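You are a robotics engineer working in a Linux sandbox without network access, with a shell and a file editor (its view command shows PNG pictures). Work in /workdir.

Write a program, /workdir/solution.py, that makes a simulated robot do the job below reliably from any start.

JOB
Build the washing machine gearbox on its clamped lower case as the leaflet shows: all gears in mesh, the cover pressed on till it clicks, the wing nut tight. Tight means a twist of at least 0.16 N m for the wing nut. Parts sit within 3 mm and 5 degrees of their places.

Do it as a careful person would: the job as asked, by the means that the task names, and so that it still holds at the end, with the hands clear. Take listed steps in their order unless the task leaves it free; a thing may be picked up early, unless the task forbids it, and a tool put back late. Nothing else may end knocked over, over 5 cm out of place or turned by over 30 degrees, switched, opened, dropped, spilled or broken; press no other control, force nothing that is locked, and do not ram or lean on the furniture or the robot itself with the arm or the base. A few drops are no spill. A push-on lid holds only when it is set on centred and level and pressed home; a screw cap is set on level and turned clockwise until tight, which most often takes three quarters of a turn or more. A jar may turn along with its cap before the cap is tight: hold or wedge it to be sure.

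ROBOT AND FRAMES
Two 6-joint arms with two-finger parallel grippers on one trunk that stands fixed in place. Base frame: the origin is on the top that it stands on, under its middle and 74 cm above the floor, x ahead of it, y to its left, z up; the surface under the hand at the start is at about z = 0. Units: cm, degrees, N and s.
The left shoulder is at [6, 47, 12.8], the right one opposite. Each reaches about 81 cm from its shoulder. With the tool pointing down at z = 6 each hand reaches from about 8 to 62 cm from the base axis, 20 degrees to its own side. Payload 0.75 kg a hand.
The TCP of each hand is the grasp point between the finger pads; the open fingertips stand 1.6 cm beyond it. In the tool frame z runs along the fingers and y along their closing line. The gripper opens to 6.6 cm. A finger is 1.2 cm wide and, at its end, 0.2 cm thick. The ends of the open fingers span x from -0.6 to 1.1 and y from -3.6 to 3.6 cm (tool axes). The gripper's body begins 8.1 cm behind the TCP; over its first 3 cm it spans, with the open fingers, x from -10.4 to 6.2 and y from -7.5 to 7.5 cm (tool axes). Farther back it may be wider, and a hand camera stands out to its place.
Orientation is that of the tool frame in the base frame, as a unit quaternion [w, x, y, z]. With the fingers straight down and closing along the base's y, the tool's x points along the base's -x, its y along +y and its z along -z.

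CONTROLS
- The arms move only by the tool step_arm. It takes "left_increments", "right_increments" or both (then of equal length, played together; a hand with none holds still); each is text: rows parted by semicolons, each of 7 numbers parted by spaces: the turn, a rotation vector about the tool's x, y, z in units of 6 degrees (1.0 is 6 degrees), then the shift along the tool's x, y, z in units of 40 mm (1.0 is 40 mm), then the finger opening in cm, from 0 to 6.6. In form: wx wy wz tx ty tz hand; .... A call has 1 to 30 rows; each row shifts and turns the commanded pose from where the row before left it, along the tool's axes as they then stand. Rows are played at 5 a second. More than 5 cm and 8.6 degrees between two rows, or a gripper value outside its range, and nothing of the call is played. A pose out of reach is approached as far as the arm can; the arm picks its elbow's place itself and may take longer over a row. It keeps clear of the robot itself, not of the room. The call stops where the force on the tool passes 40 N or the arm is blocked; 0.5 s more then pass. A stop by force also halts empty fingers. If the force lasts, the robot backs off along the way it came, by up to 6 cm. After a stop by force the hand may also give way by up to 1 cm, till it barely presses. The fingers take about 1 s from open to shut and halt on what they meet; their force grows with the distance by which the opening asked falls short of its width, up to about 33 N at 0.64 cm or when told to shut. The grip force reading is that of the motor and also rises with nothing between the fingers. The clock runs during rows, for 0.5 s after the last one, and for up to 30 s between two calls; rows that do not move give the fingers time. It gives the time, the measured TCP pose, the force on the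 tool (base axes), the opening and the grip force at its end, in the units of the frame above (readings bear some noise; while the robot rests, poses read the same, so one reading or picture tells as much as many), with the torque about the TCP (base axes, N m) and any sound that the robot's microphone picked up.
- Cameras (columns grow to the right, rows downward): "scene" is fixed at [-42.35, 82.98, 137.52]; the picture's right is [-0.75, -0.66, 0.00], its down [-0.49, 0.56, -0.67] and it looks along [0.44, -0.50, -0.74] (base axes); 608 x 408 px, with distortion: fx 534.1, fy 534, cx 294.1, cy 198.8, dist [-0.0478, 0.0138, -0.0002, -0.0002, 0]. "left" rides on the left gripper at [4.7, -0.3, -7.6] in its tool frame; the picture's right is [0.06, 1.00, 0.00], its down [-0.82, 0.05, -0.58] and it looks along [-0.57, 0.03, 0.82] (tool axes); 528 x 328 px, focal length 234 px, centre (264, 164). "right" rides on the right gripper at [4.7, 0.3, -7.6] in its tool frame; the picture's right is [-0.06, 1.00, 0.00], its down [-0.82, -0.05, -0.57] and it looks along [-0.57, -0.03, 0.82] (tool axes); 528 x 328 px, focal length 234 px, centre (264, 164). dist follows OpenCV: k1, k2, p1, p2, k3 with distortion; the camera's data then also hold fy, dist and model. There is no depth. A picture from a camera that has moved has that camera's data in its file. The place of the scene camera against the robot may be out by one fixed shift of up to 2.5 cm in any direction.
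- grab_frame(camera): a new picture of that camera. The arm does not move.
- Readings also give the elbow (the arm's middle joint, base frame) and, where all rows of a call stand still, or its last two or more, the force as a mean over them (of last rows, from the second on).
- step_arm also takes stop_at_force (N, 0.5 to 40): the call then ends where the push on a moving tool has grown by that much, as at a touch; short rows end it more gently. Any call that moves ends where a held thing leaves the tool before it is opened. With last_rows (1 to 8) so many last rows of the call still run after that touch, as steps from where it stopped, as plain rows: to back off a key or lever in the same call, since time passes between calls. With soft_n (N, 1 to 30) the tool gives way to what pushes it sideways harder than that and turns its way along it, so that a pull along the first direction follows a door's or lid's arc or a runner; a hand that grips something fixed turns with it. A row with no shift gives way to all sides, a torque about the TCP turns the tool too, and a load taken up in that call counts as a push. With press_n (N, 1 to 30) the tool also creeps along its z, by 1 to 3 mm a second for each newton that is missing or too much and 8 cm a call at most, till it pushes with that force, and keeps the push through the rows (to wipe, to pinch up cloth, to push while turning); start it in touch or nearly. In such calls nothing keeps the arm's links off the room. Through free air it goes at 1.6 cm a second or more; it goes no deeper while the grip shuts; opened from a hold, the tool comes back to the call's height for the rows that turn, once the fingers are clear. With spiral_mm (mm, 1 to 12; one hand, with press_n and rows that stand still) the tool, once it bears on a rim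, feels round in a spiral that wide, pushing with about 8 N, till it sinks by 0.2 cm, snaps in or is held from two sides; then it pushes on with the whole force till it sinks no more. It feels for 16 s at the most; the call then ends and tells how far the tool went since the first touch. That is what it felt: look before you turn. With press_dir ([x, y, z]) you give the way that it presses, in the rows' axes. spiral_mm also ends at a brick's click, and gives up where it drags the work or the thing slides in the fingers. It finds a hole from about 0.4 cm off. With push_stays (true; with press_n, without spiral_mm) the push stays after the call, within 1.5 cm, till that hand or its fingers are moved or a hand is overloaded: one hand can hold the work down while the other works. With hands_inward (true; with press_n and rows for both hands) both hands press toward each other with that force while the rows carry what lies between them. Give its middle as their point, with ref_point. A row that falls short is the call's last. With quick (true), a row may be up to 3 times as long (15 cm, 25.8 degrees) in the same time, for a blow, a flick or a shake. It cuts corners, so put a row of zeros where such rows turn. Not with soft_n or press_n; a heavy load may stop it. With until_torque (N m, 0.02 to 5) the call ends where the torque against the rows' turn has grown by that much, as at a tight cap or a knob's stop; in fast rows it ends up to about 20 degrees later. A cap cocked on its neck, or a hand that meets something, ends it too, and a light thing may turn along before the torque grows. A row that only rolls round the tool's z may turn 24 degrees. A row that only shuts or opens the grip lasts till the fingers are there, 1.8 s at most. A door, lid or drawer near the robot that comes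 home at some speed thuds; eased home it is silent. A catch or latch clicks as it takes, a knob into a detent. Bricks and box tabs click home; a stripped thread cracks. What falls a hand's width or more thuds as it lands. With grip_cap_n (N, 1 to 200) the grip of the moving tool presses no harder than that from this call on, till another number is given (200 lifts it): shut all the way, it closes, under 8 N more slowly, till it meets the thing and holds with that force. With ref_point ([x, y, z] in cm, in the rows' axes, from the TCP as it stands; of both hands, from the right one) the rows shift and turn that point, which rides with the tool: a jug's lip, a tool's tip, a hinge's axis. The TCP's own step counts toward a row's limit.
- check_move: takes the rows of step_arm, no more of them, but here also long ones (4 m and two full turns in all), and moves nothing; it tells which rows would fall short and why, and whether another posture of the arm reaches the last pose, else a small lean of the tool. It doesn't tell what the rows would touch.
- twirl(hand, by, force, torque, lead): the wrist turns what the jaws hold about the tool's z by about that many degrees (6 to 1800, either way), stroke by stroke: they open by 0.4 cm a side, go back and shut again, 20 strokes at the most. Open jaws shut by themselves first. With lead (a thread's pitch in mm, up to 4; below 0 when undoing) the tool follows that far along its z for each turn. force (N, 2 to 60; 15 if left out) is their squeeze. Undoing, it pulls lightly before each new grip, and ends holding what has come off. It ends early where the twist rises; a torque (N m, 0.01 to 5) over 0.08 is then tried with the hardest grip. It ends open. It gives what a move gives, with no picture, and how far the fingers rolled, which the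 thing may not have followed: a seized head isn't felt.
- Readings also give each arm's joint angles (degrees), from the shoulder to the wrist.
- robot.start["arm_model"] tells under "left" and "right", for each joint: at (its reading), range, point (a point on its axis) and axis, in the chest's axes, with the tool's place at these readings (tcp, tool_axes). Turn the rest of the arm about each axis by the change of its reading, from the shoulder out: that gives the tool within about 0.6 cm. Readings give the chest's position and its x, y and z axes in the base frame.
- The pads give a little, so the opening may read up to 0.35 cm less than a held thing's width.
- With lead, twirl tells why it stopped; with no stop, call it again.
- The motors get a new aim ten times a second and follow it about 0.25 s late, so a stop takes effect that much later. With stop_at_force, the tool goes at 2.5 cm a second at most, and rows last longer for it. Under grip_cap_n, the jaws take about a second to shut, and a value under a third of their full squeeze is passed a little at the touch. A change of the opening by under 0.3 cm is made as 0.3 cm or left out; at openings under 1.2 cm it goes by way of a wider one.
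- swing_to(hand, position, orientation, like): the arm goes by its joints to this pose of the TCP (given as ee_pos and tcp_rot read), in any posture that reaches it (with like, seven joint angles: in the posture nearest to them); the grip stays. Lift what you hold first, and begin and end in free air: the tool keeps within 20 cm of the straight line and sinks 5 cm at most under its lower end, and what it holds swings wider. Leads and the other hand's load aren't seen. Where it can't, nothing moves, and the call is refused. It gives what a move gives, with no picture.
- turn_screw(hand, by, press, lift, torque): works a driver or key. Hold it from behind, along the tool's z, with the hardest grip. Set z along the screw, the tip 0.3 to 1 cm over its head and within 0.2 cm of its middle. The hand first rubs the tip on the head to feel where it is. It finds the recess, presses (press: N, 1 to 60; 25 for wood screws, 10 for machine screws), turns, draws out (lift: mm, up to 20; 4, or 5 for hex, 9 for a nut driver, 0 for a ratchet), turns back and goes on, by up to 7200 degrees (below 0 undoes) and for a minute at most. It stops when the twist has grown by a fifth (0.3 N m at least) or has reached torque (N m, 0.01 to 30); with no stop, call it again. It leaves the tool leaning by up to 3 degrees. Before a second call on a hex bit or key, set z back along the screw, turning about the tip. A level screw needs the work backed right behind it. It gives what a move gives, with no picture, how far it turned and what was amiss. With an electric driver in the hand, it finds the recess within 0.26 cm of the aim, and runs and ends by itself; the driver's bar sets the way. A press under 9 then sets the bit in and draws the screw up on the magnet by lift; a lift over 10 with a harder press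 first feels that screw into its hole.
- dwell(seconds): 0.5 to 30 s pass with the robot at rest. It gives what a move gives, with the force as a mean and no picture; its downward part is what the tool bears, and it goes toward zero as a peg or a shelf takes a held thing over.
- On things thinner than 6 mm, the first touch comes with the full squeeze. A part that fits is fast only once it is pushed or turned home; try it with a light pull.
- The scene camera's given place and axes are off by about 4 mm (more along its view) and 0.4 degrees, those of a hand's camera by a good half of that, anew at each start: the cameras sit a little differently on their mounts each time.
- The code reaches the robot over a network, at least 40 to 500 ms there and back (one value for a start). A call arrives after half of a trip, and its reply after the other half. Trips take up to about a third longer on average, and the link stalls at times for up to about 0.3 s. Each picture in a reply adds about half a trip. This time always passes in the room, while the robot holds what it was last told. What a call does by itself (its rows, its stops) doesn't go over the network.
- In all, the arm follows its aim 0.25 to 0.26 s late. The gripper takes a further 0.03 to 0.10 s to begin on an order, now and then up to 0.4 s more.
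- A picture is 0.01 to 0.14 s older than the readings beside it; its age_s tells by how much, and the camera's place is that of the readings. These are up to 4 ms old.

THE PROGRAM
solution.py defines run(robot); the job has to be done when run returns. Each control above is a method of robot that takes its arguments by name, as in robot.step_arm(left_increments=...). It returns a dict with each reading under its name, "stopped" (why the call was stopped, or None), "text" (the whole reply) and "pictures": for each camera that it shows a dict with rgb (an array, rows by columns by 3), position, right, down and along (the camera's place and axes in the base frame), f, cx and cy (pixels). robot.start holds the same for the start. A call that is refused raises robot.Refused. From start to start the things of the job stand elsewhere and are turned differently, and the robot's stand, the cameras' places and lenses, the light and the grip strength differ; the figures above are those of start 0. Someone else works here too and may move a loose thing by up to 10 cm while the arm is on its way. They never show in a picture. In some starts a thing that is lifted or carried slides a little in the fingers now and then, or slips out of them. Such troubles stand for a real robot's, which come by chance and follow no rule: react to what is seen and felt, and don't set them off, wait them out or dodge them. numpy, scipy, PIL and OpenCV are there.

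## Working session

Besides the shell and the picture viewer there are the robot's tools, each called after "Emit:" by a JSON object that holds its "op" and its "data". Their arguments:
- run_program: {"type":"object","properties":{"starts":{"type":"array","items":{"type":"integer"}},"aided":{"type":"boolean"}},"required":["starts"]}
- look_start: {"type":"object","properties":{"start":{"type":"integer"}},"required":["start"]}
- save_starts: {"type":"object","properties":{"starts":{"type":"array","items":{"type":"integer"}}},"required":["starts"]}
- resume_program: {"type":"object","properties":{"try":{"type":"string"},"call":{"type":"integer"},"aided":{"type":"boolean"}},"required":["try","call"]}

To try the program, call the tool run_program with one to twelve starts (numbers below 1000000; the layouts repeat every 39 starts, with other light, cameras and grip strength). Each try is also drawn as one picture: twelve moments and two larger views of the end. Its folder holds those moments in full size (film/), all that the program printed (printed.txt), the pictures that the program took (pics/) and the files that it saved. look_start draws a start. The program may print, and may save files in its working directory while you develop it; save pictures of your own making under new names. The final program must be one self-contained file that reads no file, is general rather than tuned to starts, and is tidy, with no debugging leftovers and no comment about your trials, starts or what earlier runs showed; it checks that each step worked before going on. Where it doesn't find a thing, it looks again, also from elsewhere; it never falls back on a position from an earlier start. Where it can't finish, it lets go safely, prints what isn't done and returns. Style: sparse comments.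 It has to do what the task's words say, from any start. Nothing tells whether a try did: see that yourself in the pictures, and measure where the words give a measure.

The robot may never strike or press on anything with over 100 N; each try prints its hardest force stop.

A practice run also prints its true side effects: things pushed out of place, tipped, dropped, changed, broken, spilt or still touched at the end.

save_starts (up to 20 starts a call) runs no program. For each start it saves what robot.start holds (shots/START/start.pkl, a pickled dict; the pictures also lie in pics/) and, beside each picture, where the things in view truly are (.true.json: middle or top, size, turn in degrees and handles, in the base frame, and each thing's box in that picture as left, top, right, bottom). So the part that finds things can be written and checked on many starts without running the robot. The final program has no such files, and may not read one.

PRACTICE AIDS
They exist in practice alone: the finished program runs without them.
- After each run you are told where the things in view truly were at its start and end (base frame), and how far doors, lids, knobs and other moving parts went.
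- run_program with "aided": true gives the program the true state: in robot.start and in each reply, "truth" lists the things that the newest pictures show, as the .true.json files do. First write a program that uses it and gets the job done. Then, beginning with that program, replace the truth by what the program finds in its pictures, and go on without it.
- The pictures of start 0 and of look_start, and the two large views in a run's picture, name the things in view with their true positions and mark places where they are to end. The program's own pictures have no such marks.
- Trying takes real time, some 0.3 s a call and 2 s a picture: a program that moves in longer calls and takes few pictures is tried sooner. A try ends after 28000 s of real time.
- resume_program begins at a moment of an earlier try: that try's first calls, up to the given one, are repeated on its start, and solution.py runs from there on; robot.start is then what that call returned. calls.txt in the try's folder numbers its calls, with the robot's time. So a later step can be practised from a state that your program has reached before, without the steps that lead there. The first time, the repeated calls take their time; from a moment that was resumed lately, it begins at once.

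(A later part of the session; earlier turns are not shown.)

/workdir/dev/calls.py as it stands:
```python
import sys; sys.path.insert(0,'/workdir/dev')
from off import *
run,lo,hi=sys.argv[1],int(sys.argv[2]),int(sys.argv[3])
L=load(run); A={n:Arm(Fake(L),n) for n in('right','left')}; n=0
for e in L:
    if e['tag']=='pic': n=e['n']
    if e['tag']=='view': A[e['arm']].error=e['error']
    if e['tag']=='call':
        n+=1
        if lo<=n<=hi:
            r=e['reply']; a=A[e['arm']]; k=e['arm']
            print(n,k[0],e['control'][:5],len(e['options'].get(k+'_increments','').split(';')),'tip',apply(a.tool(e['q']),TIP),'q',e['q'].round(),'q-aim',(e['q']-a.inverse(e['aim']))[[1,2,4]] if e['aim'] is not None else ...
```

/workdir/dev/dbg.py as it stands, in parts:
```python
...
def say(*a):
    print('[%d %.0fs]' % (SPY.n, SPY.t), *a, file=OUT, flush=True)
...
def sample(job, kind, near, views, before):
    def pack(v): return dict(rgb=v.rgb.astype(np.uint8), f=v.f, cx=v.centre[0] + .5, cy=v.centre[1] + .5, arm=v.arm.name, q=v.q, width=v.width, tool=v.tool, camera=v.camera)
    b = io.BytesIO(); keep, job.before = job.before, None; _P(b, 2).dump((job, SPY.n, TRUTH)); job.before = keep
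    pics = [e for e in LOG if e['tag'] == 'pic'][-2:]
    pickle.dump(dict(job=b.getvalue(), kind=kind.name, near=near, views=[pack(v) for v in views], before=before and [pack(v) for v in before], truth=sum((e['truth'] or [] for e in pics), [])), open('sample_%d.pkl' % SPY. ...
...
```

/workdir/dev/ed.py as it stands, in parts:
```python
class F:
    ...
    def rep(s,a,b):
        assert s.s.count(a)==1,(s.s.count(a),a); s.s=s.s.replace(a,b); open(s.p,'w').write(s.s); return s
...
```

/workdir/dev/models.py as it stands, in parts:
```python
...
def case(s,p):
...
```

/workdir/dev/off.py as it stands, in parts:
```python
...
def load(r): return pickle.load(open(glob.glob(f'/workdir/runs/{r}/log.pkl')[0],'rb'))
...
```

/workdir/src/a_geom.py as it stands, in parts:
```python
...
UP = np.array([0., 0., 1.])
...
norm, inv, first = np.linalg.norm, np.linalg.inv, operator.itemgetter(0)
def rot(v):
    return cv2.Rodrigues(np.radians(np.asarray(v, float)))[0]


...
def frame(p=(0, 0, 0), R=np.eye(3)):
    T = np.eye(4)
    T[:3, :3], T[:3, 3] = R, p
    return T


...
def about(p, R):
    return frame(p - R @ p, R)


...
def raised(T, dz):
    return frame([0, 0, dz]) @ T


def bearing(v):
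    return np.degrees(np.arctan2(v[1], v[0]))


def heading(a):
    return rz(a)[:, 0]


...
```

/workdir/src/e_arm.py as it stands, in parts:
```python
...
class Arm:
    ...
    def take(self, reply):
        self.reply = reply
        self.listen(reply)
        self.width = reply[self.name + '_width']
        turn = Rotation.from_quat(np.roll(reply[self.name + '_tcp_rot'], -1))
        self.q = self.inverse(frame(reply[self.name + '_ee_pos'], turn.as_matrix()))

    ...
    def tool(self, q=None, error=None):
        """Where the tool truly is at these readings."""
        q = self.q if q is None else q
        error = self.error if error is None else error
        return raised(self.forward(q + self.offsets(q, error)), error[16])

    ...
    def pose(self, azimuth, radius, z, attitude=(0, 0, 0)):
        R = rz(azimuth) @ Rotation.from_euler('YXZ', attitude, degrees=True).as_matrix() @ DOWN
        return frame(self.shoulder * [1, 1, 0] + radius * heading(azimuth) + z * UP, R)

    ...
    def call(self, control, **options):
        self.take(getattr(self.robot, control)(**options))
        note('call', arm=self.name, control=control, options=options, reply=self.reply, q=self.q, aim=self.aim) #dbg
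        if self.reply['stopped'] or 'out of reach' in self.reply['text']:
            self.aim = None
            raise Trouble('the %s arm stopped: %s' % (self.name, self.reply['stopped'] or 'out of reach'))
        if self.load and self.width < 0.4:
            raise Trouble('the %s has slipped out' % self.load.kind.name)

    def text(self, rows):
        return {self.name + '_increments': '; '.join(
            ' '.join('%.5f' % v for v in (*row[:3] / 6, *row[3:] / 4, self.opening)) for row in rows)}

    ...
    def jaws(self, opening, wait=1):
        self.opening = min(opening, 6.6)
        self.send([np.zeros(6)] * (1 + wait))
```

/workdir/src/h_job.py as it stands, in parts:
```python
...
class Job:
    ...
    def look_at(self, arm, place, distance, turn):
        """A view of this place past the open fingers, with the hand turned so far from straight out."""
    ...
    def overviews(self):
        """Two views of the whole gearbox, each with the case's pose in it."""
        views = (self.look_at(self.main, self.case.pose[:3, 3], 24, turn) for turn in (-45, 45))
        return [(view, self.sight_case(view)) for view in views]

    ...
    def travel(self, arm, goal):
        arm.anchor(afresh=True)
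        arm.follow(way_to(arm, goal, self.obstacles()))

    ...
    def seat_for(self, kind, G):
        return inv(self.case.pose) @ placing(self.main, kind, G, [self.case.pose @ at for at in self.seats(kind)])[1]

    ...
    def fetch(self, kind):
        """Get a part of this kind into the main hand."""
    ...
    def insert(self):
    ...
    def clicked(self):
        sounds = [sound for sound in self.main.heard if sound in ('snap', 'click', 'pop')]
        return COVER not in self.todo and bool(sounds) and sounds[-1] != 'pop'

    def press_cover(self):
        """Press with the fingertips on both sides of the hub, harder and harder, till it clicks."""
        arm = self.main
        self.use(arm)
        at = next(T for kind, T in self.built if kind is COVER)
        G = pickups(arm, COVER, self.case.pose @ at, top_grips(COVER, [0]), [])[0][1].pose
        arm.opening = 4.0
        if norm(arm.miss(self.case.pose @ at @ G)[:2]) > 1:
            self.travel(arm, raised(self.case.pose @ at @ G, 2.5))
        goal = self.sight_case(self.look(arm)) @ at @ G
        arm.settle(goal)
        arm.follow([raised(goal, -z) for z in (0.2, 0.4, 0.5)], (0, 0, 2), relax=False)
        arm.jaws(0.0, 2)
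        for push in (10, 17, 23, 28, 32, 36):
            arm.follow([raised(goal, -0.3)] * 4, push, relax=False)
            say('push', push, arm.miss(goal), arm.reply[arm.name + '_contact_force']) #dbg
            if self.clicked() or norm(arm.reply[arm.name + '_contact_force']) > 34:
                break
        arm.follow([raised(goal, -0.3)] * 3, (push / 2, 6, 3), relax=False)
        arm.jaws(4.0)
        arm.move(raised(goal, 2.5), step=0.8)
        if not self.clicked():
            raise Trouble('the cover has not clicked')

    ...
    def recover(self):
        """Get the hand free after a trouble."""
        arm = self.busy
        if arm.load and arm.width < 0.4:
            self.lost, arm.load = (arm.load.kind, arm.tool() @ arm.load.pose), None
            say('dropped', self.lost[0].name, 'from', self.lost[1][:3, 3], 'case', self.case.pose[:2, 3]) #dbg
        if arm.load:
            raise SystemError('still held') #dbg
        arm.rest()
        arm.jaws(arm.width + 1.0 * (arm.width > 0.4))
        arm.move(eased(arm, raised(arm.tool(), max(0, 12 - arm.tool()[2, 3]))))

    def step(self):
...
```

Emit:
{"op": "run_program", "data": {"starts": [0,1,2,4,6,9,10,11,12,13,14,15], "aided": true}}

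```text
start 0: the program ran to its end; ended at 1205 s after 544 calls; force stops 0; side effects: none; picture: runs/017_start0/film.png
truly, at the start (base frame, cm): planet carrier middle [31.4, 9.4, 1.6], turned -66.0 degrees; planet gear middle [29.1, 20.6, 1.2], turned -68.0 degrees; planet gear middle [30.4, -2.4, 1.2], turned -14.0 degrees; planet gear middle [14.5, 9.4, 1.2], turned 40.0 degrees; planet gear middle [27.4, -12.6, 1.2], turned 21.0 degrees; sun gear shaft middle [19.9, -0.1, 4.0], turned -171.0 degrees; ring gear middle [45.6, 26.4, 0.8], turned 55.0 degrees; belt pulley middle [27.4, -23.2, 1.1], turned -93.0 degrees; gearbox cover middle [40.1, -29.2, 1.4], turned -98.0 degrees; wing nut middle [18.8, -27.0, 1.1], turned -15.0 degrees; leaflet middle [62.6, -7.0, 13.3], turned -88.0 degrees; buzzer middle [42.7, 45.5, 1.8], turned -90.0 degrees; white relay middle [37.7, 46.7, 1.9], turned -90.0 degrees
truly, at the end (base frame, cm): ring gear middle [38.7, -6.0, 3.8], turned -90.0 degrees; belt pulley middle [38.7, -6.0, 8.7], turned -121.0 degrees; gearbox cover middle [38.7, -6.0, 6.0], turned -90.0 degrees; wing nut middle [38.7, -6.0, 10.9], turned 39.0 degrees; buzzer middle [42.7, 45.5, 1.8], turned -90.0 degrees; white relay middle [37.7, 46.7, 1.9], turned -90.0 degrees; control card middle [42.7, 51.0, 2.5], turned -90.0 degrees; rectifier module middle [37.7, 53.0, 2.1], turned -90.0 degrees; ceramic fuse middle [32.7, 52.5, 2.1], turned -90.0 degrees; pink parts block middle [37.7, 52.5, 1.2], turned -90.0 degrees; black film capacitor middle [42.7, 58.0, 2.5], turned -90.0 degrees; blue can capacitor middle [37.7, 58.7, 2.4], turned -90.0 degrees; leaflet middle [62.6, -7.0, 13.3], turned -88.0 degrees
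done troubles 0
wall 1657 cpu 197 pics 136

start 1: the program ran to its end; ended at 1391 s after 586 calls; force stops 0; side effects: none; picture: runs/017_start1/film.png
truly, at the start (base frame, cm): planet carrier middle [44.9, 16.6, 1.6], turned 95.0 degrees; planet gear middle [19.8, -10.4, 1.2], turned -31.0 degrees; planet gear middle [11.4, 18.1, 1.2], turned 34.0 degrees; planet gear middle [15.4, 2.2, 1.2], turned 160.0 degrees; planet gear middle [47.2, 2.5, 1.2], turned 26.0 degrees; sun gear shaft middle [34.5, 11.7, 4.0], turned 57.0 degrees; ring gear middle [53.7, 32.2, 0.8], turned -108.0 degrees; belt pulley middle [20.5, -31.3, 1.1], turned 173.0 degrees; gearbox cover middle [47.3, -23.4, 1.4], turned -96.0 degrees; wing nut middle [36.7, -40.8, 1.1], turned -121.0 degrees; leaflet middle [64.8, -1.2, 13.3], turned -90.0 degrees; white relay middle [37.7, 46.7, 1.9], turned -90.0 degrees; buzzer middle [42.7, 45.5, 1.8], turned -90.0 degrees; ceramic fuse middle [32.7, 52.5, 2.1], turned -90.0 degrees; control card middle [42.7, 51.0, 2.5], turned -90.0 degrees; rectifier module middle [37.7, 53.0, 2.1], turned -90.0 degrees
truly, at the end (base frame, cm): planet carrier middle [38.7, -6.0, 3.8], turned -2.0 degrees; planet gear middle [35.7, -5.8, 4.2], turned 10.0 degrees; ring gear middle [38.7, -6.0, 3.8], turned -90.0 degrees; belt pulley middle [38.7, -6.0, 8.7], turned 106.0 degrees; gearbox cover middle [38.7, -6.0, 6.0], turned -90.0 degrees; wing nut middle [38.7, -6.0, 10.9], turned -150.0 degrees; buzzer middle [42.7, 45.5, 1.8], turned -90.0 degrees; white relay middle [37.7, 46.7, 1.9], turned -90.0 degrees; control card middle [42.7, 51.0, 2.5], turned -90.0 degrees; rectifier module middle [37.7, 53.0, 2.1], turned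 -90.0 degrees; pink parts block middle [37.7, 52.5, 1.2], turned -90.0 degrees; black film capacitor middle [42.7, 58.0, 2.5], turned -90.0 degrees; blue can capacitor middle [37.7, 58.7, 2.4], turned -90.0 degrees
done troubles 0
wall 1812 cpu 199 pics 146

start 2: the program ran to its end; ended at 1605 s after 655 calls; force stops 0; side effects: none; picture: runs/017_start2/film.png
truly, at the start (base frame, cm): planet carrier middle [35.6, 18.0, 1.6], turned 169.0 degrees; planet gear middle [22.0, 5.6, 1.2], turned -46.0 degrees; planet gear middle [14.9, 15.3, 1.2], turned 108.0 degrees; planet gear middle [14.8, -17.2, 1.2], turned 92.0 degrees; planet gear middle [47.9, 1.5, 1.2], turned 53.0 degrees; sun gear shaft middle [20.0, -3.1, 4.0], turned 140.0 degrees; ring gear middle [47.7, 32.1, 0.8], turned 162.0 degrees; belt pulley middle [40.8, -39.7, 1.1], turned -130.0 degrees; gearbox cover middle [35.6, -23.0, 1.4], turned 75.0 degrees; wing nut middle [13.6, -23.1, 1.1], turned -51.0 degrees; white relay middle [37.7, 46.7, 1.9], turned -90.0 degrees; buzzer middle [42.7, 45.5, 1.8], turned -90.0 degrees; control card middle [42.7, 51.0, 2.5], turned -90.0 degrees; ceramic fuse middle [32.7, 52.5, 2.1], turned -90.0 degrees; rectifier module middle [37.7, 53.0, 2.1], turned -90.0 degrees; pink parts block middle [37.7, 52.5, 1.2], turned -90.0 degrees
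truly, at the end (base frame, cm): planet carrier middle [38.7, -6.0, 3.8], turned 178.0 degrees; planet gear middle [38.9, -3.0, 4.2], turned -50.0 degrees; planet gear middle [35.7, -5.8, 4.2], turned 100.0 degrees; sun gear shaft middle [38.7, -6.0, 7.0], turned 102.0 degrees; ring gear middle [38.7, -6.0, 3.8], turned 90.0 degrees; belt pulley middle [38.7, -6.0, 8.7], turned -133.0 degrees; gearbox cover middle [38.7, -6.0, 6.0], turned 90.0 degrees; wing nut middle [38.7, -6.0, 10.9], turned -153.0 degrees; buzzer middle [42.7, 45.5, 1.8], turned -90.0 degrees; white relay middle [37.7, 46.7, 1.9], turned -90.0 degrees; control card middle [42.7, 51.0, 2.5], turned -90.0 degrees; rectifier module middle [37.7, 53.0, 2.1], turned -90.0 degrees; pink parts block middle [37.7, 52.5, 1.2], turned -90.0 degrees; ceramic fuse middle [32.7, 52.5, 2.1], turned -90.0 degrees; black film capacitor middle [42.7, 58.0, 2.5], turned -90.0 degrees; blue can capacitor middle [37.7, 58.7, 2.4], turned -90.0 degrees
done troubles 4
wall 1877 cpu 221 pics 159

start 4: the program ran to its end; ended at 1248 s after 565 calls; force stops 0; side effects: none; picture: runs/017_start4/film.png
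truly, at the start (base frame, cm): planet carrier middle [19.1, -18.3, 1.6], turned 96.0 degrees; planet gear middle [21.8, -7.0, 1.2], turned -151.0 degrees; planet gear middle [31.0, 0.0, 1.2], turned 17.0 degrees; planet gear middle [25.0, 2.1, 1.2], turned 95.0 degrees; planet gear middle [37.1, -12.0, 1.2], turned -135.0 degrees; sun gear shaft middle [28.1, -13.3, 4.0], turned 78.0 degrees; ring gear middle [47.6, 5.7, 0.8], turned 80.0 degrees; belt pulley middle [35.2, -60.0, 1.1], turned 55.0 degrees; gearbox cover middle [36.7, -42.4, 1.4], turned 139.0 degrees; wing nut middle [22.1, -52.3, 1.1], turned 6.0 degrees; blue can capacitor middle [37.7, 38.7, 2.4], turned -90.0 degrees; black film capacitor middle [42.7, 38.0, 2.5], turned -90.0 degrees; rectifier module middle [37.7, 33.0, 2.1], turned -90.0 degrees; control card middle [42.7, 31.0, 2.5], turned -90.0 degrees; ceramic fuse middle [32.7, 32.5, 2.1], turned -90.0 degrees; pink parts block middle [37.7, 32.5, 1.2], turned -90.0 degrees
truly, at the end (base frame, cm): planet carrier middle [38.7, -26.0, 3.8], turned 88.0 degrees; planet gear middle [35.7, -25.9, 4.2], turned 10.0 degrees; planet gear middle [38.9, -23.0, 4.2], turned 70.0 degrees; planet gear middle [41.7, -26.2, 4.2], turned -140.0 degrees; sun gear shaft middle [38.7, -26.0, 7.0], turned 42.0 degrees; ring gear middle [38.7, -26.0, 3.8], turned 90.0 degrees; belt pulley middle [38.7, -26.0, 8.7], turned 93.0 degrees; gearbox cover middle [38.7, -26.0, 6.0], turned 90.0 degrees; wing nut middle [38.7, -26.0, 10.9], turned 14.0 degrees; rectifier module middle [37.7, 33.0, 2.1], turned -90.0 degrees; control card middle [42.7, 31.0, 2.5], turned -90.0 degrees; ceramic fuse middle [32.7, 32.5, 2.1], turned -90.0 degrees; pink parts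 block middle [37.7, 32.5, 1.2], turned -90.0 degrees; white relay middle [37.7, 26.7, 1.9], turned -90.0 degrees; buzzer middle [42.7, 25.5, 1.8], turned -90.0 degrees; leaflet middle [62.4, -27.2, 13.3], turned -97.0 degrees
done troubles 1
wall 1674 cpu 204 pics 139

start 6: the program ran to its end; ended at 1230 s after 536 calls; force stops 0; side effects: none; picture: runs/017_start6/film.png
truly, at the start (base frame, cm): planet carrier middle [22.7, -28.2, 1.6], turned 107.0 degrees; planet gear middle [29.7, -4.5, 1.2], turned 104.0 degrees; planet gear middle [32.7, 1.9, 1.2], turned -176.0 degrees; planet gear middle [38.3, 1.4, 1.2], turned -154.0 degrees; planet gear middle [19.1, -4.5, 1.2], turned -92.0 degrees; sun gear shaft middle [12.3, 8.3, 4.0], turned 168.0 degrees; ring gear middle [47.4, 17.6, 0.8], turned 70.0 degrees; belt pulley middle [26.0, -57.7, 1.1], turned -99.0 degrees; gearbox cover middle [40.1, -42.7, 1.4], turned -73.0 degrees; wing nut middle [18.3, -37.6, 1.1], turned 61.0 degrees; blue can capacitor middle [37.7, 43.7, 2.4], turned -90.0 degrees; black film capacitor middle [42.7, 43.0, 2.5], turned -90.0 degrees; rectifier module middle [37.7, 38.0, 2.1], turned -90.0 degrees; control card middle [42.7, 36.0, 2.5], turned -90.0 degrees; ceramic fuse middle [32.7, 37.5, 2.1], turned -90.0 degrees; pink parts block middle [37.7, 37.5, 1.2], turned -90.0 degrees
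truly, at the end (base frame, cm): planet carrier middle [38.7, -21.0, 3.8], turned 88.0 degrees; planet gear middle [38.9, -18.0, 4.2], turned -110.0 degrees; sun gear shaft middle [38.7, -21.0, 7.0], turned 132.0 degrees; ring gear middle [38.7, -21.0, 3.8], turned 90.0 degrees; belt pulley middle [38.7, -21.0, 8.7], turned -53.0 degrees; gearbox cover middle [38.7, -21.0, 6.0], turned -90.0 degrees; wing nut middle [38.7, -21.0, 10.9], turned 29.0 degrees; control card middle [42.7, 36.0, 2.5], turned -90.0 degrees; rectifier module middle [37.7, 38.0, 2.1], turned -90.0 degrees; white relay middle [37.7, 31.7, 1.9], turned -90.0 degrees; pink parts block middle [37.7, 37.5, 1.2], turned -90.0 degrees; ceramic fuse middle [32.7, 37.5, 2.1], turned -90.0 degrees; buzzer middle [42.7, 30.5, 1.8], turned -90.0 degrees; leaflet middle [63.0, -18.8, 13.3], turned -92.0 degrees; leaflet middle [63.8, 63.0, 13.3], turned -90.0 degrees
done troubles 0
wall 1681 cpu 190 pics 137

start 9: the program ran to its end; ended at 1228 s after 561 calls; force stops 0; side effects: none; picture: runs/017_start9/film.png
truly, at the start (base frame, cm): planet carrier middle [28.1, -6.7, 1.6], turned -142.0 degrees; planet gear middle [26.9, -33.9, 1.2], turned -79.0 degrees; planet gear middle [19.1, -29.7, 1.2], turned 39.0 degrees; planet gear middle [26.1, 14.8, 1.2], turned -125.0 degrees; planet gear middle [17.5, -1.4, 1.2], turned 30.0 degrees; sun gear shaft middle [21.3, -20.3, 4.0], turned -161.0 degrees; ring gear middle [42.2, 18.0, 0.8], turned 165.0 degrees; belt pulley middle [30.6, -57.2, 1.1], turned 95.0 degrees; gearbox cover middle [36.8, -39.5, 1.4], turned -94.0 degrees; wing nut middle [9.3, -31.6, 1.1], turned 170.0 degrees; leaflet middle [57.7, -13.7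, 13.3], turned -90.0 degrees; buzzer middle [37.7, 30.5, 1.8], turned -90.0 degrees; white relay middle [32.7, 31.7, 1.9], turned -90.0 degrees; control card middle [37.7, 36.0, 2.5], turned -90.0 degrees; rectifier module middle [32.7, 38.0, 2.1], turned -90.0 degrees; pink parts block middle [32.7, 37.5, 1.2], turned -90.0 degrees
truly, at the end (base frame, cm): planet carrier middle [33.7, -21.0, 3.8], turned 178.0 degrees; planet gear middle [33.8, -18.0, 4.2], turned 40.0 degrees; ring gear middle [33.7, -21.0, 3.8], turned 90.0 degrees; belt pulley middle [33.7, -21.0, 8.7], turned 133.0 degrees; gearbox cover middle [33.7, -21.0, 6.0], turned -90.0 degrees; wing nut middle [33.7, -21.0, 10.9], turned -148.0 degrees; control card middle [37.7, 36.0, 2.5], turned -90.0 degrees; rectifier module middle [32.7, 38.0, 2.1], turned -90.0 degrees; buzzer middle [37.7, 30.5, 1.8], turned -90.0 degrees; pink parts block middle [32.7, 37.5, 1.2], turned -90.0 degrees; white relay middle [32.7, 31.7, 1.9], turned -90.0 degrees; ceramic fuse middle [27.7, 37.5, 2.1], turned -90.0 degrees; leaflet middle [58.8, 63.0, 13.3], turned -90.0 degrees; leaflet middle [57.7, -13.7, 13.3], turned -90.0 degrees
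done troubles 1
wall 1654 cpu 212 pics 146

start 10: the program ran to its end; ended at 1256 s after 590 calls; force stops 0; side effects: none; picture: runs/017_start10/film.png
truly, at the start (base frame, cm): planet carrier middle [44.9, 7.2, 1.6], turned -93.0 degrees; planet gear middle [36.2, 9.5, 1.2], turned 75.0 degrees; planet gear middle [15.4, 12.2, 1.2], turned 11.0 degrees; planet gear middle [18.2, -4.3, 1.2], turned -39.0 degrees; planet gear middle [22.4, 7.2, 1.2], turned 156.0 degrees; sun gear shaft middle [29.9, 25.9, 4.0], turned 122.0 degrees; ring gear middle [48.3, 23.9, 0.8], turned -113.0 degrees; belt pulley middle [13.1, -31.7, 1.1], turned -143.0 degrees; gearbox cover middle [41.1, -33.1, 1.4], turned -102.0 degrees; wing nut middle [30.9, -8.4, 1.1], turned -128.0 degrees; leaflet middle [61.9, -13.5, 13.3], turned -90.0 degrees; white relay middle [37.7, 41.7, 1.9], turned -90.0 degrees; buzzer middle [42.7, 40.5, 1.8], turned -90.0 degrees; control card middle [42.7, 46.0, 2.5], turned -90.0 degrees; rectifier module middle [37.7, 48.0, 2.1], turned -90.0 degrees; pink parts block middle [37.7, 47.5, 1.2], turned -90.0 degrees
truly, at the end (base frame, cm): planet gear middle [35.7, -10.9, 4.2], turned 11.0 degrees; ring gear middle [38.7, -11.0, 3.8], turned -90.0 degrees; belt pulley middle [38.7, -11.0, 8.7], turned 168.0 degrees; gearbox cover middle [38.7, -11.0, 6.0], turned -90.0 degrees; wing nut middle [38.7, -11.0, 10.9], turned 43.0 degrees; control card middle [42.7, 46.0, 2.5], turned -90.0 degrees; buzzer middle [42.7, 40.5, 1.8], turned -90.0 degrees; white relay middle [37.7, 41.7, 1.9], turned -90.0 degrees; rectifier module middle [37.7, 48.0, 2.1], turned -90.0 degrees; black film capacitor middle [42.7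, 53.0, 2.5], turned -90.0 degrees; pink parts block middle [37.7, 47.5, 1.2], turned -90.0 degrees; ceramic fuse middle [32.7, 47.5, 2.1], turned -90.0 degrees; blue can capacitor middle [37.7, 53.7, 2.4], turned -90.0 degrees; leaflet middle [61.9, -13.5, 13.3], turned -90.0 degrees; leaflet middle [63.8, 73.0, 13.3], turned -90.0 degrees
done troubles 1
wall 1671 cpu 207 pics 152

start 11: the program ran to its end; ended at 1225 s after 578 calls; force stops 0; side effects: none; picture: runs/017_start11/film.png
truly, at the start (base frame, cm): planet carrier middle [2.7, 20.6, 1.6], turned 170.0 degrees; planet gear middle [33.2, 19.1, 1.2], turned 94.0 degrees; planet gear middle [18.7, -11.2, 1.2], turned 22.0 degrees; planet gear middle [15.2, 1.7, 1.2], turned 74.0 degrees; planet gear middle [16.3, 9.8, 1.2], turned -100.0 degrees; sun gear shaft middle [35.6, 7.6, 4.0], turned -29.0 degrees; ring gear middle [21.4, 30.1, 0.8], turned 7.0 degrees; belt pulley middle [23.1, -48.1, 1.1], turned 120.0 degrees; gearbox cover middle [23.2, -26.5, 1.4], turned 104.0 degrees; wing nut middle [37.2, -0.8, 1.1], turned 87.0 degrees; leaflet middle [54.5, -7.8, 13.3], turned -92.0 degrees; buzzer middle [32.7, 45.5, 1.8], turned -90.0 degrees; white relay middle [27.7, 46.7, 1.9], turned -90.0 degrees; control card middle [32.7, 51.0, 2.5], turned -90.0 degrees; rectifier module middle [27.7, 53.0, 2.1], turned -90.0 degrees; ceramic fuse middle [22.7, 52.5, 2.1], turned -90.0 degrees
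truly, at the end (base frame, cm): planet carrier middle [28.7, -6.0, 3.8], turned -92.0 degrees; ring gear middle [28.7, -6.0, 3.8], turned 90.0 degrees; belt pulley middle [28.7, -6.0, 8.7], turned 149.0 degrees; gearbox cover middle [28.7, -6.0, 6.0], turned 90.0 degrees; wing nut middle [28.7, -6.0, 10.9], turned -141.0 degrees; buzzer middle [32.7, 45.5, 1.8], turned -90.0 degrees; control card middle [32.7, 51.0, 2.5], turned -90.0 degrees; white relay middle [27.7, 46.7, 1.9], turned -90.0 degrees; rectifier module middle [27.7, 53.0, 2.1], turned -90.0 degrees; pink parts block middle [27.7, 52.5, 1.2], turned -90.0 degrees; ceramic fuse middle [22.7, 52.5, 2.1], turned -90.0 degrees; leaflet middle [54.5, -7.8, 13.3], turned -92.0 degrees
done troubles 0
wall 1607 cpu 190 pics 149

start 12: the program ran to its end; ended at 1302 s after 578 calls; force stops 0; side effects: none; picture: runs/017_start12/film.png
truly, at the start (base frame, cm): planet carrier middle [43.1, -3.1, 1.6], turned 150.0 degrees; planet gear middle [28.8, 20.0, 1.2], turned 22.0 degrees; planet gear middle [29.2, -8.2, 1.2], turned -153.0 degrees; planet gear middle [17.6, -13.5, 1.2], turned -18.0 degrees; planet gear middle [47.6, -23.0, 1.2], turned -18.0 degrees; sun gear shaft middle [28.9, 3.7, 4.0], turned 36.0 degrees; ring gear middle [45.3, 22.6, 0.8], turned 168.0 degrees; belt pulley middle [31.4, -44.5, 1.1], turned 91.0 degrees; gearbox cover middle [43.5, -37.5, 1.4], turned 85.0 degrees; wing nut middle [25.3, -19.5, 1.1], turned -81.0 degrees; leaflet middle [63.0, -22.7, 13.3], turned -90.0 degrees; white relay middle [37.7, 36.7, 1.9], turned -90.0 degrees; buzzer middle [42.7, 35.5, 1.8], turned -90.0 degrees
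truly, at the end (base frame, cm): ring gear middle [38.7, -16.0, 3.8], turned 90.0 degrees; belt pulley middle [38.7, -16.0, 8.7], turned 105.0 degrees; gearbox cover middle [38.7, -16.0, 6.0], turned 90.0 degrees; wing nut middle [38.7, -16.0, 10.9], turned -151.0 degrees; control card middle [42.7, 41.0, 2.5], turned -90.0 degrees; rectifier module middle [37.7, 43.0, 2.1], turned -90.0 degrees; white relay middle [37.7, 36.7, 1.9], turned -90.0 degrees; buzzer middle [42.7, 35.5, 1.8], turned -90.0 degrees; black film capacitor middle [42.7, 48.0, 2.5], turned -90.0 degrees; blue can capacitor middle [37.7, 48.7, 2.4], turned -90.0 degrees; ceramic fuse middle [32.7, 42.5, 2.1], turned -90.0 degrees; pink parts block middle [37.7, 42.5, 1.2], turned -90.0 degrees; leaflet middle [63.0, -22.7, 13.3], turned -90.0 degrees; leaflet middle [63.8, 68.0, 13.3], turned -90.0 degrees
done troubles 1
wall 1696 cpu 201 pics 146

start 13: the program ran to its end; ended at 1225 s after 572 calls; force stops 0; side effects: none; picture: runs/017_start13/film.png
truly, at the start (base frame, cm): planet carrier middle [32.8, 2.7, 1.6], turned -83.0 degrees; planet gear middle [23.5, -23.1, 1.2], turned -13.0 degrees; planet gear middle [21.5, -2.8, 1.2], turned 157.0 degrees; planet gear middle [24.2, 10.3, 1.2], turned -150.0 degrees; planet gear middle [16.3, 9.7, 1.2], turned -20.0 degrees; sun gear shaft middle [32.4, 15.1, 4.0], turned -79.0 degrees; ring gear middle [47.6, 24.4, 0.8], turned -51.0 degrees; belt pulley middle [20.9, -12.6, 1.1], turned -5.0 degrees; gearbox cover middle [10.1, -28.6, 1.4], turned 109.0 degrees; wing nut middle [42.3, -7.4, 1.1], turned -128.0 degrees; leaflet middle [59.8, -10.4, 13.3], turned -89.0 degrees; buzzer middle [37.7,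 40.5, 1.8], turned -90.0 degrees; white relay middle [32.7, 41.7, 1.9], turned -90.0 degrees; control card middle [37.7, 46.0, 2.5], turned -90.0 degrees; rectifier module middle [32.7, 48.0, 2.1], turned -90.0 degrees; ceramic fuse middle [27.7, 47.5, 2.1], turned -90.0 degrees
truly, at the end (base frame, cm): planet carrier middle [33.7, -11.0, 3.8], turned -92.0 degrees; planet gear middle [33.9, -8.0, 4.2], turned 160.0 degrees; planet gear middle [30.7, -10.8, 4.2], turned -19.0 degrees; sun gear shaft middle [33.7, -11.0, 7.0], turned -139.0 degrees; ring gear middle [33.7, -11.0, 3.8], turned -90.0 degrees; belt pulley middle [33.7, -11.0, 8.7], turned -38.0 degrees; gearbox cover middle [33.7, -11.0, 6.0], turned 90.0 degrees; wing nut middle [33.7, -11.0, 10.9], turned -136.0 degrees; control card middle [37.7, 46.0, 2.5], turned -90.0 degrees; buzzer middle [37.7, 40.5, 1.8], turned -90.0 degrees; white relay middle [32.7, 41.7, 1.9], turned -90.0 degrees; rectifier module middle [32.7, 48.0, 2.1], turned -90.0 degrees; black film capacitor middle [37.7, 53.0, 2.5], turned -90.0 degrees; pink parts block middle [32.7, 47.5, 1.2], turned -90.0 degrees; blue can capacitor middle [32.7, 53.7, 2.4], turned -90.0 degrees; ceramic fuse middle [27.7, 47.5, 2.1], turned -90.0 degrees
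done troubles 1
wall 1669 cpu 205 pics 144

start 14: the program ran to its end; ended at 149 s after 48 calls; force stops 0; side effects: none; picture: runs/017_start14/film.png
truly, at the start (base frame, cm): planet carrier middle [41.4, 6.8, 1.6], turned -85.0 degrees; planet gear middle [18.3, -15.5, 1.2], turned -58.0 degrees; planet gear middle [22.5, 5.8, 1.2], turned 109.0 degrees; planet gear middle [23.4, -3.5, 1.2], turned 107.0 degrees; planet gear middle [38.6, -18.1, 1.2], turned -25.0 degrees; sun gear shaft middle [26.4, 27.9, 4.0], turned -162.0 degrees; ring gear middle [42.2, 27.7, 0.8], turned -35.0 degrees; belt pulley middle [17.3, -30.7, 1.1], turned 151.0 degrees; gearbox cover middle [44.2, -33.8, 1.4], turned -83.0 degrees; wing nut middle [13.3, -1.2, 1.1], turned 167.0 degrees; leaflet middle [62.7, -7.0, 13.3], turned -88.0 degrees; buzzer middle [42.7, 45.5, 1.8], turned -90.0 degrees; white relay middle [37.7, 46.7, 1.9], turned -90.0 degrees
truly, at the end (base frame, cm): planet carrier middle [45.8, 3.1, 3.2], turned -135.0 degrees; planet gear middle [18.3, -15.5, 1.2], turned -58.0 degrees; planet gear middle [22.5, 5.8, 1.2], turned 109.0 degrees; planet gear middle [23.4, -3.5, 1.2], turned 107.0 degrees; planet gear middle [38.6, -18.1, 1.2], turned -25.0 degrees; sun gear shaft middle [26.4, 27.9, 4.0], turned -162.0 degrees; ring gear middle [42.2, 27.7, 0.8], turned -35.0 degrees; belt pulley middle [17.3, -30.7, 1.1], turned 151.0 degrees; gearbox cover middle [44.2, -33.8, 1.4], turned -83.0 degrees; wing nut middle [13.3, -1.2, 1.1], turned 167.0 degrees; leaflet middle [62.7, -7.0, 13.3], turned -88.0 degrees; buzzer middle [42.7, 45.5, 1.8], turned -90.0 degrees; white relay middle [37.7, 46.7, 1.9], turned -90.0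 degrees; control card middle [42.7, 51.0, 2.5], turned -90.0 degrees; rectifier module middle [37.7, 53.0, 2.1], turned -90.0 degrees; ceramic fuse middle [32.7, 52.5, 2.1], turned -90.0 degrees
EXC SystemError('still held')
wall 364 cpu 61 pics 17

start 15: the program ran to its end; ended at 1113 s after 518 calls; force stops 0; side effects: none; picture: runs/017_start15/film.png
truly, at the start (base frame, cm): planet carrier middle [45.8, -0.4, 1.6], turned 0.0 degrees; planet gear middle [30.4, -9.6, 1.2], turned -144.0 degrees; planet gear middle [17.0, 0.6, 1.2], turned 42.0 degrees; planet gear middle [29.0, -29.0, 1.2], turned -64.0 degrees; planet gear middle [32.7, 8.5, 1.2], turned 151.0 degrees; sun gear shaft middle [30.8, 1.1, 4.0], turned 29.0 degrees; ring gear middle [57.4, 16.3, 0.8], turned 25.0 degrees; belt pulley middle [18.7, -31.5, 1.1], turned 2.0 degrees; gearbox cover middle [41.0, -39.5, 1.4], turned -97.0 degrees; wing nut middle [22.7, -20.4, 1.1], turned 176.0 degrees; leaflet middle [63.0, -15.0, 13.3], turned -94.0 degrees; buzzer middle [42.7, 35.5, 1.8], turned -90.0 degrees; white relay middle [37.7, 36.7, 1.9], turned -90.0 degrees; control card middle [42.7, 41.0, 2.5], turned -90.0 degrees; ceramic fuse middle [32.7, 42.5, 2.1], turned -90.0 degrees; rectifier module middle [37.7, 43.0, 2.1], turned -90.0 degrees
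truly, at the end (base frame, cm): planet carrier middle [38.7, -16.0, 3.8], turned -2.0 degrees; planet gear middle [38.9, -13.0, 4.2], turned 10.0 degrees; planet gear middle [35.7, -15.9, 4.2], turned 130.0 degrees; sun gear shaft middle [38.7, -16.0, 7.0], turned -18.0 degrees; ring gear middle [38.7, -16.0, 3.8], turned -90.0 degrees; belt pulley middle [38.7, -16.0, 8.7], turned -17.0 degrees; gearbox cover middle [38.7, -16.0, 6.0], turned -90.0 degrees; wing nut middle [38.7, -16.0, 10.9], turned -150.0 degrees; control card middle [42.7, 41.0, 2.5], turned -90.0 degrees; rectifier module middle [37.7, 43.0, 2.1], turned -90.0 degrees; black film capacitor middle [42.7, 48.0, 2.5], turned -90.0 degrees; white relay middle [37.7, 36.7, 1.9], turned -90.0 degrees; buzzer middle [42.7, 35.5, 1.8], turned -90.0 degrees; blue can capacitor middle [37.7, 48.7, 2.4], turned -90.0 degrees; ceramic fuse middle [32.7, 42.5, 2.1], turned -90.0 degrees; pink parts block middle [37.7, 42.5, 1.2], turned -90.0 degrees
done troubles 0
wall 1562 cpu 186 pics 130
```

```bash
cd /workdir; grep -H -E "TROUBLE|dropped|slid|not found|survey misses|press shaft|REFUSED" runs/017*/say.txt | sed 's/runs.017_start//; s/.say.txt//' | cut -c1-200; tail -22 runs/017_start14/say.txt | head -12 | cut -c1-220
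```

```text
1:[104 280s] slid [ 0.1   0.16 -6.65 -0.01 -0.    0.  ]
1:[213 509s] slid [-1.48  5.43 -2.17 -0.24 -0.06  0.03]
1:[247 588s] slid [-0.03 -0.12  3.45  0.01  0.    0.  ]
10:[39 136s] TROUBLE the planet carrier is not where it was
12:[287 647s] slid [-1.73 -0.68 -1.18 -0.02  0.05 -0.02]
12:[334 744s] TROUBLE the right arm stopped: stopped in row 7 (right hand): the held thing left the tool; the commanded pose is now the measured one
12:[334 744s] dropped cover from [ 42.52 -29.91   6.13] case [ 39.34 -15.79]
13:[102 252s] TROUBLE the planet gear is not where it was
13:[313 683s] slid [-2.47 -2.94 -1.23 -0.02  0.04 -0.03]
14:[48 149s] TROUBLE the right arm stopped: stopped in row 13 (right hand): the held thing left the tool; the commanded pose is now the measured one
15:[115 272s] slid [-0.47  0.49 -8.42 -0.02 -0.   -0.04]
15:[267 576s] slid [-0.42 -1.11 -1.04 -0.01  0.07 -0.16]
2:[49 166s] TROUBLE the left arm stopped: stopped in row 6 (left hand): the held thing left the tool; the commanded pose is now the measured one
2:[49 166s] dropped planet carrier from [30.62 15.05  4.47] case [38.63 -5.79]
2:[162 424s] slid [-0.15  0.48  5.82 -0.02 -0.02  0.03]
2:[233 588s] slid [ 0.03 -0.2   8.49 -0.02 -0.01  0.02]
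2:[280 702s] TROUBLE the ring gear is not where it was
2:[308 772s] TROUBLE the left arm stopped: stopped in row 8 (left hand): the held thing left the tool; the commanded pose is now the measured one
2:[308 772s] dropped ring gear from [32.09 22.77  4.63] case [38.63 -5.74]
2:[357 890s] TROUBLE the right arm stopped: stopped in row 6 (right hand): the held thing left the tool; the commanded pose is now the measured one
2:[357 890s] dropped ring gear from [24.19  0.27  4.52] case [38.62 -5.74]
2:[396 973s] slid [ 1.29  1.48 -0.87  0.01 -0.03 -0.02]
4:[20 88s] survey misses ['belt pulley']
4:[23 100s] survey misses ['belt pulley']
4:[56 176s] slid [ 3.04 -2.62  0.87  0.1   0.06 -0.14]
4:[270 618s] slid [-0.56 -1.32 -1.71 -0.06  0.02 -0.28]
4:[344 765s] TROUBLE the cover has not clicked
9:[71 200s] TROUBLE the planet gear is not where it was
9:[80 219s] not found [([26.9, -33.9, 1.2], 0), ([19.1, -29.7, 1.2], 0), ([26.1, 14.8, 1.2], 0), ([10.0, -4.2, 1.2], 0)]
9:[86 236s] not found [([26.9, -33.9, 1.2], 0), ([19.1, -29.7, 1.2], 0), ([26.1, 14.8, 1.2], 0), ([10.0, -4.2, 1.2], 0)]
[30 113s] ==== checkpoint planet carrier
[36 126s] plan planet carrier [41.7   6.47] cost 4.3
[43 141s] grasp planet carrier right miss [ 0.04  0.05 -0.09] q [56. 56. 40.  1. 61.  6.] {T [-0.25  0.44  0.05] yaw -0 tilt 0/0.0 foot 0.0}
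[44 143s] width 4.94
[46 145s] held 0.80 [ 0.15 -0.18 -0.22 -0.03 -0.06  0.02] {T [-0.29  0.39  0.02] yaw 0 tilt 1/0.4 foot 1.4}
[48 149s] TEXT stopped in row 13 (right hand): the held thing left the tool; the commanded pose is now the measured one ['stopped in row 13 (right hand): the held thing left the tool; the commanded pose is now the measur
[48 149s] TROUBLE the right arm stopped: stopped in row 13 (right hand): the held thing left the tool; the commanded pose is now the measured one
[48 149s] Traceback (most recent call last):
  File "solution.py", line 1790, in run
    try: _run(SPY)
         ~~~~^^^^^
  File "solution.py", line 1722, in run
```

```bash
cd /workdir && python3 dev/calls.py 017_start14 43 48; grep -n -E "push|clicked|TEXT" runs/017_start4/say.txt | cut -c1-150 | head -20; for s in 0 1 2 6 9 10 11 12 13 15; do grep push runs/017_start$s/say.txt | tail -1; done; ls runs/017_start14 runs/017_start14/film
```

```text
44 r step_ 3 tip [43.01  7.97  1.34] q [56. 56. 41.  1. 61.  6.] q-aim [ 2.05 -0.02  0.57] F [-0.7, 0.0, 0.5] -0.01 w 4.94
45 r step_ 8 tip [42.92  7.92  2.66] q [56. 55. 39.  1. 64.  6.] q-aim [2.03 0.15 0.46] F [2.1, 2.0, -2.1] -0.01 w 4.94
47 r swing 1 tip [42.9   7.91  2.64] q [56. 55. 39.  1. 64.  6.] q-aim [2.03 0.15 0.46] F [3.5, 5.0, -0.4] 0.0 w 4.94
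48 r step_ 17 tip [40.58 -4.85  6.26] q [50. 25. 86.  0. 45.  7.] q-aim [ 1.33  0.73 -0.41] F [1.4, 1.5, 2.5] 0.01 w 1.46
102:[336 751s] push 10 [ 0.07 -0.01 -0.34] [4.9, 4.2, -2.5]
103:[337 753s] push 17 [ 0.06 -0.01 -0.35] [4.9, 5.4, 3.0]
104:[338 754s] push 23 [ 0.05  0.   -0.37] [3.5, 4.1, 8.6]
105:[339 756s] push 28 [ 0.05 -0.01 -0.37] [9.5, 8.5, 12.1]
106:[340 758s] push 32 [ 0.04  0.01 -0.39] [10.7, 7.6, 17.9]
107:[341 760s] push 36 [ 0.03  0.01 -0.4 ] [9.3, 5.7, 22.8]
108:[344 765s] TROUBLE the cover has not clicked
109:[353 780s] push 10 [ 0.02  0.04 -0.33] [-1.1, 0.6, 10.2]
110:[354 781s] push 17 [ 0.03  0.01 -0.34] [-1.4, 0.0, 17.5]
111:[355 783s] push 23 [ 0.03  0.   -0.35] [1.2, 2.0, 22.0]
112:[356 785s] TEXT None ['heard: snap']
113:[356 785s] push 28 [ 0.05  0.03 -0.47] [3.2, 4.1, 27.1]
151:[553 1225s] TEXT stopped in row 7 (right hand): the torque grew by the amount asked; the commanded pose is now the measured one ['stopped in row 7
[350 767s] push 28 [ 0.06  0.11 -0.37] [8.2, 9.9, 31.3]
[394 912s] push 23 [ 0.08  0.11 -0.43] [6.1, 9.1, 24.9]
[457 1108s] push 23 [ 0.05  0.14 -0.47] [-1.7, -1.1, 19.0]
[324 744s] push 28 [ 0.12  0.04 -0.45] [7.0, 4.4, 28.7]
[352 777s] push 32 [ 0.05  0.01 -0.46] [6.9, 4.2, 24.8]
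[378 805s] push 28 [-0.01 -0.01 -0.36] [5.9, 6.8, 26.8]
[370 778s] push 32 [-0.02  0.07 -0.49] [1.1, 3.8, 22.8]
[388 850s] push 36 [ 0.04 -0.02 -0.45] [6.2, 3.6, 27.3]
[383 815s] push 28 [ 0.02  0.08 -0.49] [2.7, 3.7, 24.2]
[329 696s] push 28 [-0.04 -0.01 -0.49] [9.2, 6.9, 22.2]
runs/017_start14:
calls.txt
ck_30.pkl
film
film.png
log.pkl
pics
printed.txt
say.txt
solution.py

runs/017_start14/film:
00_0s.png
01_5s.png
02_26s.png
03_36s.png
04_62s.png
05_71s.png
06_95s.png
07_101s.png
08_115s.png
09_126s.png
10_143s.png
11_149s.png
```

View /workdir/runs/017_start14/film.png

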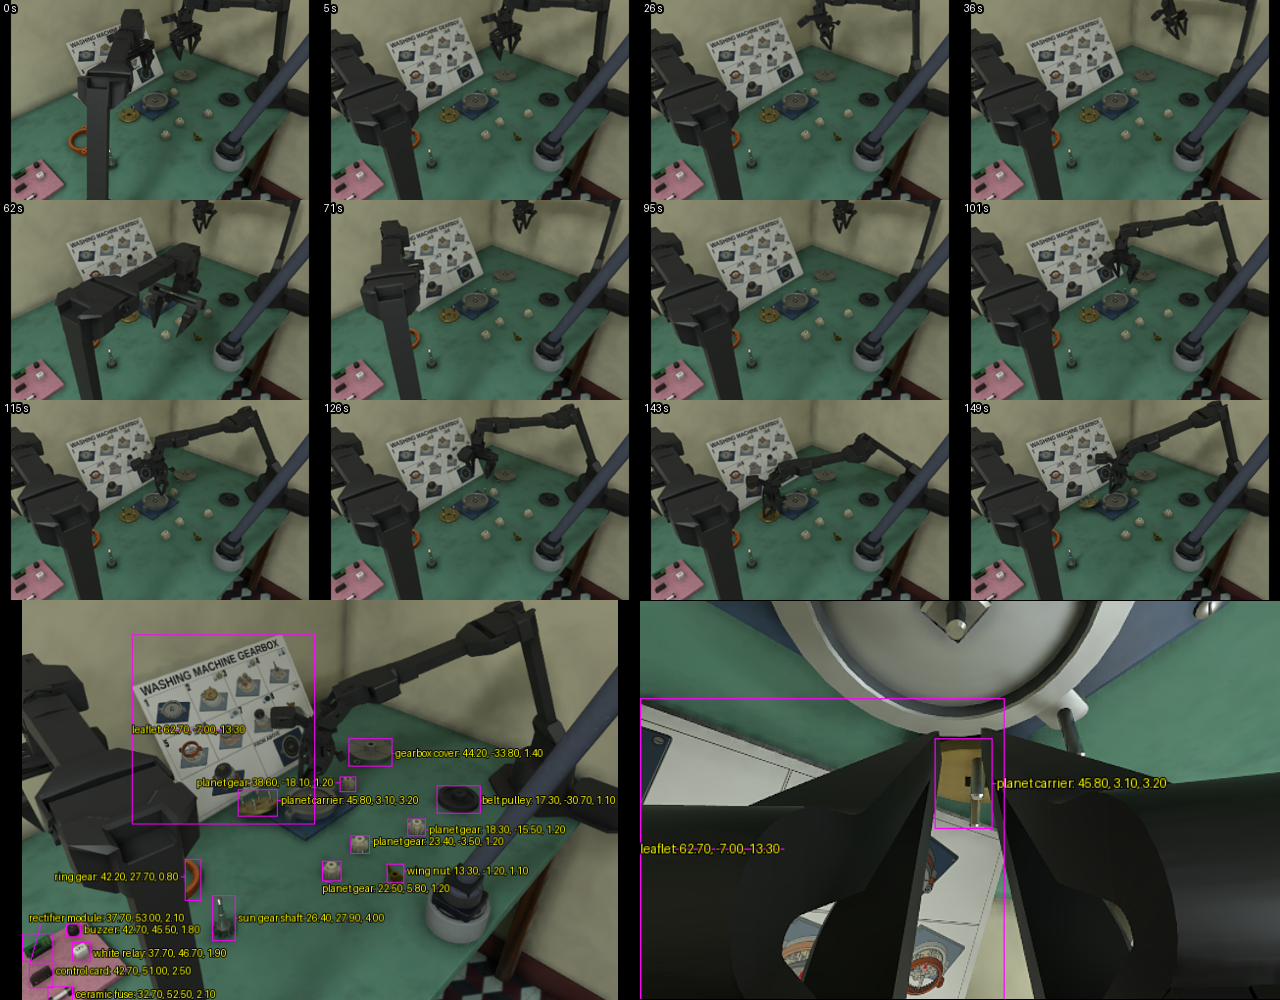

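```bash
cd /workdir && python3 - <<'EOF'
import json,glob
for s in (0,4,9,11):
    f=glob.glob(f'shots/{s}/**/*scene*.true.json',recursive=True)[0]
    d=json.load(open(f)); d=d if isinstance(d,list) else d.get('things',d)
    print([(t['name'],t['centre'],t.get('size'),t.get('yaw')) for t in d if 'leaflet' in t['name'] or 'lower case' in t['name']])
EOF
cat > dev/e8.py <<'EOF'


def run(robot):
    key = [t['centre'][0] for t in robot.start['truth'] if 'wing nut' in t['name']][0]
    stage = {18.8: 0, 22.1: 1, 18.3: 3, 30.9: 5, 37.2: 6, 25.3: 7, 42.3: 8, 22.7: 9}[key]
    rng = np.random.default_rng(stage)
    job = Job(robot)
    def safely(f):
        for _ in range(4):
            try:
                while job.lost: job.step()
                return f()
            except Trouble as e:
                say('TROUBLE', e); job.recover()
    while job.drive is None or len(job.built) < stage or (stage == 8 and not job.clicked()):
        safely(job.step)
    arm = job.main
    rest = list(job.todo[1:])
    small = [k for k in rest if k.radius < 3]; rng.shuffle(small)
    plan = [(job.todo[0], True)] + [(k, i % 2 == 0) for i, k in enumerate(small)] + [(k, True) for k in rest if k.radius > 3][stage % 3:][:1]
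    for n, (kind, over) in enumerate(plan):
        if over: job.before = [v for v, _ in job.overviews()]
        safely(lambda: job.fetch(kind))
        try:
            if over:
                r = rng.uniform(1.5, 6) if n == 0 or kind.radius < 3 else rng.uniform(7, 10)
                p = job.case.pose[:3, 3] + r * heading(rng.uniform(90, 270)) + (12.3 if stage > 5 else 6.8 + (n > 0)) * UP
                T = frame(p, (job.case.pose @ job.seat_for(kind, inv(arm.load.pose)))[:3, :3])
            else:
                T = raised(arm.tool() @ arm.load.pose, 6); T = about(T[:3, 3], rot(50 * heading(bearing(T[:3, 3] - arm.shoulder)))) @ T
            job.travel(arm, T @ inv(arm.load.pose))
        except Trouble as e:
            say('TROUBLE', e)
        near = (arm.tool() @ arm.load.pose)[:3, 3] * [1, 1, 0]
        arm.load = None
        arm.jaws(6.6, 8)
        if over: sample(job, kind, near, [v for v, _ in job.overviews()], job.before)
        else: sample(job, kind, near, [job.look_at(arm, near, 24, t) for t in (-45, 45)], None)
        say('sample', kind.name, over, near)
EOF
cat > tmp/e.py <<'EOF'
import sys; sys.path.insert(0,'dev')
from ed import F
F('src/e_arm.py').rep("        if self.load and self.width < 0.4:\n","        if self.emptied():\n").rep("    def text(self, rows):",'''    def emptied(self):
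        return self.load and self.width < self.load.grip.width - 0.8

    def text(self, rows):''')
F('src/h_job.py').rep('''        if arm.load and arm.width < 0.4:
''','''        arm.take(self.robot.dwell(seconds=1.0))
        if arm.emptied():
''').rep("(10, 17, 23, 28, 32, 36)","(10, 17, 23, 28, 32, 36, 40, 44)")
EOF
python3 tmp/e.py && python3 build.py dev/e8.py
```

```text
[('leaflet', [62.6, -7.0, 13.3], [42.0, 19.3, 26.5], -88.0)]
[]
[('leaflet', [57.7, -13.7, 13.3], [42.0, 19.3, 26.5], -90.0)]
[('leaflet', [54.5, -7.8, 13.3], [42.0, 19.3, 26.5], -92.0)]
1837 lines
```

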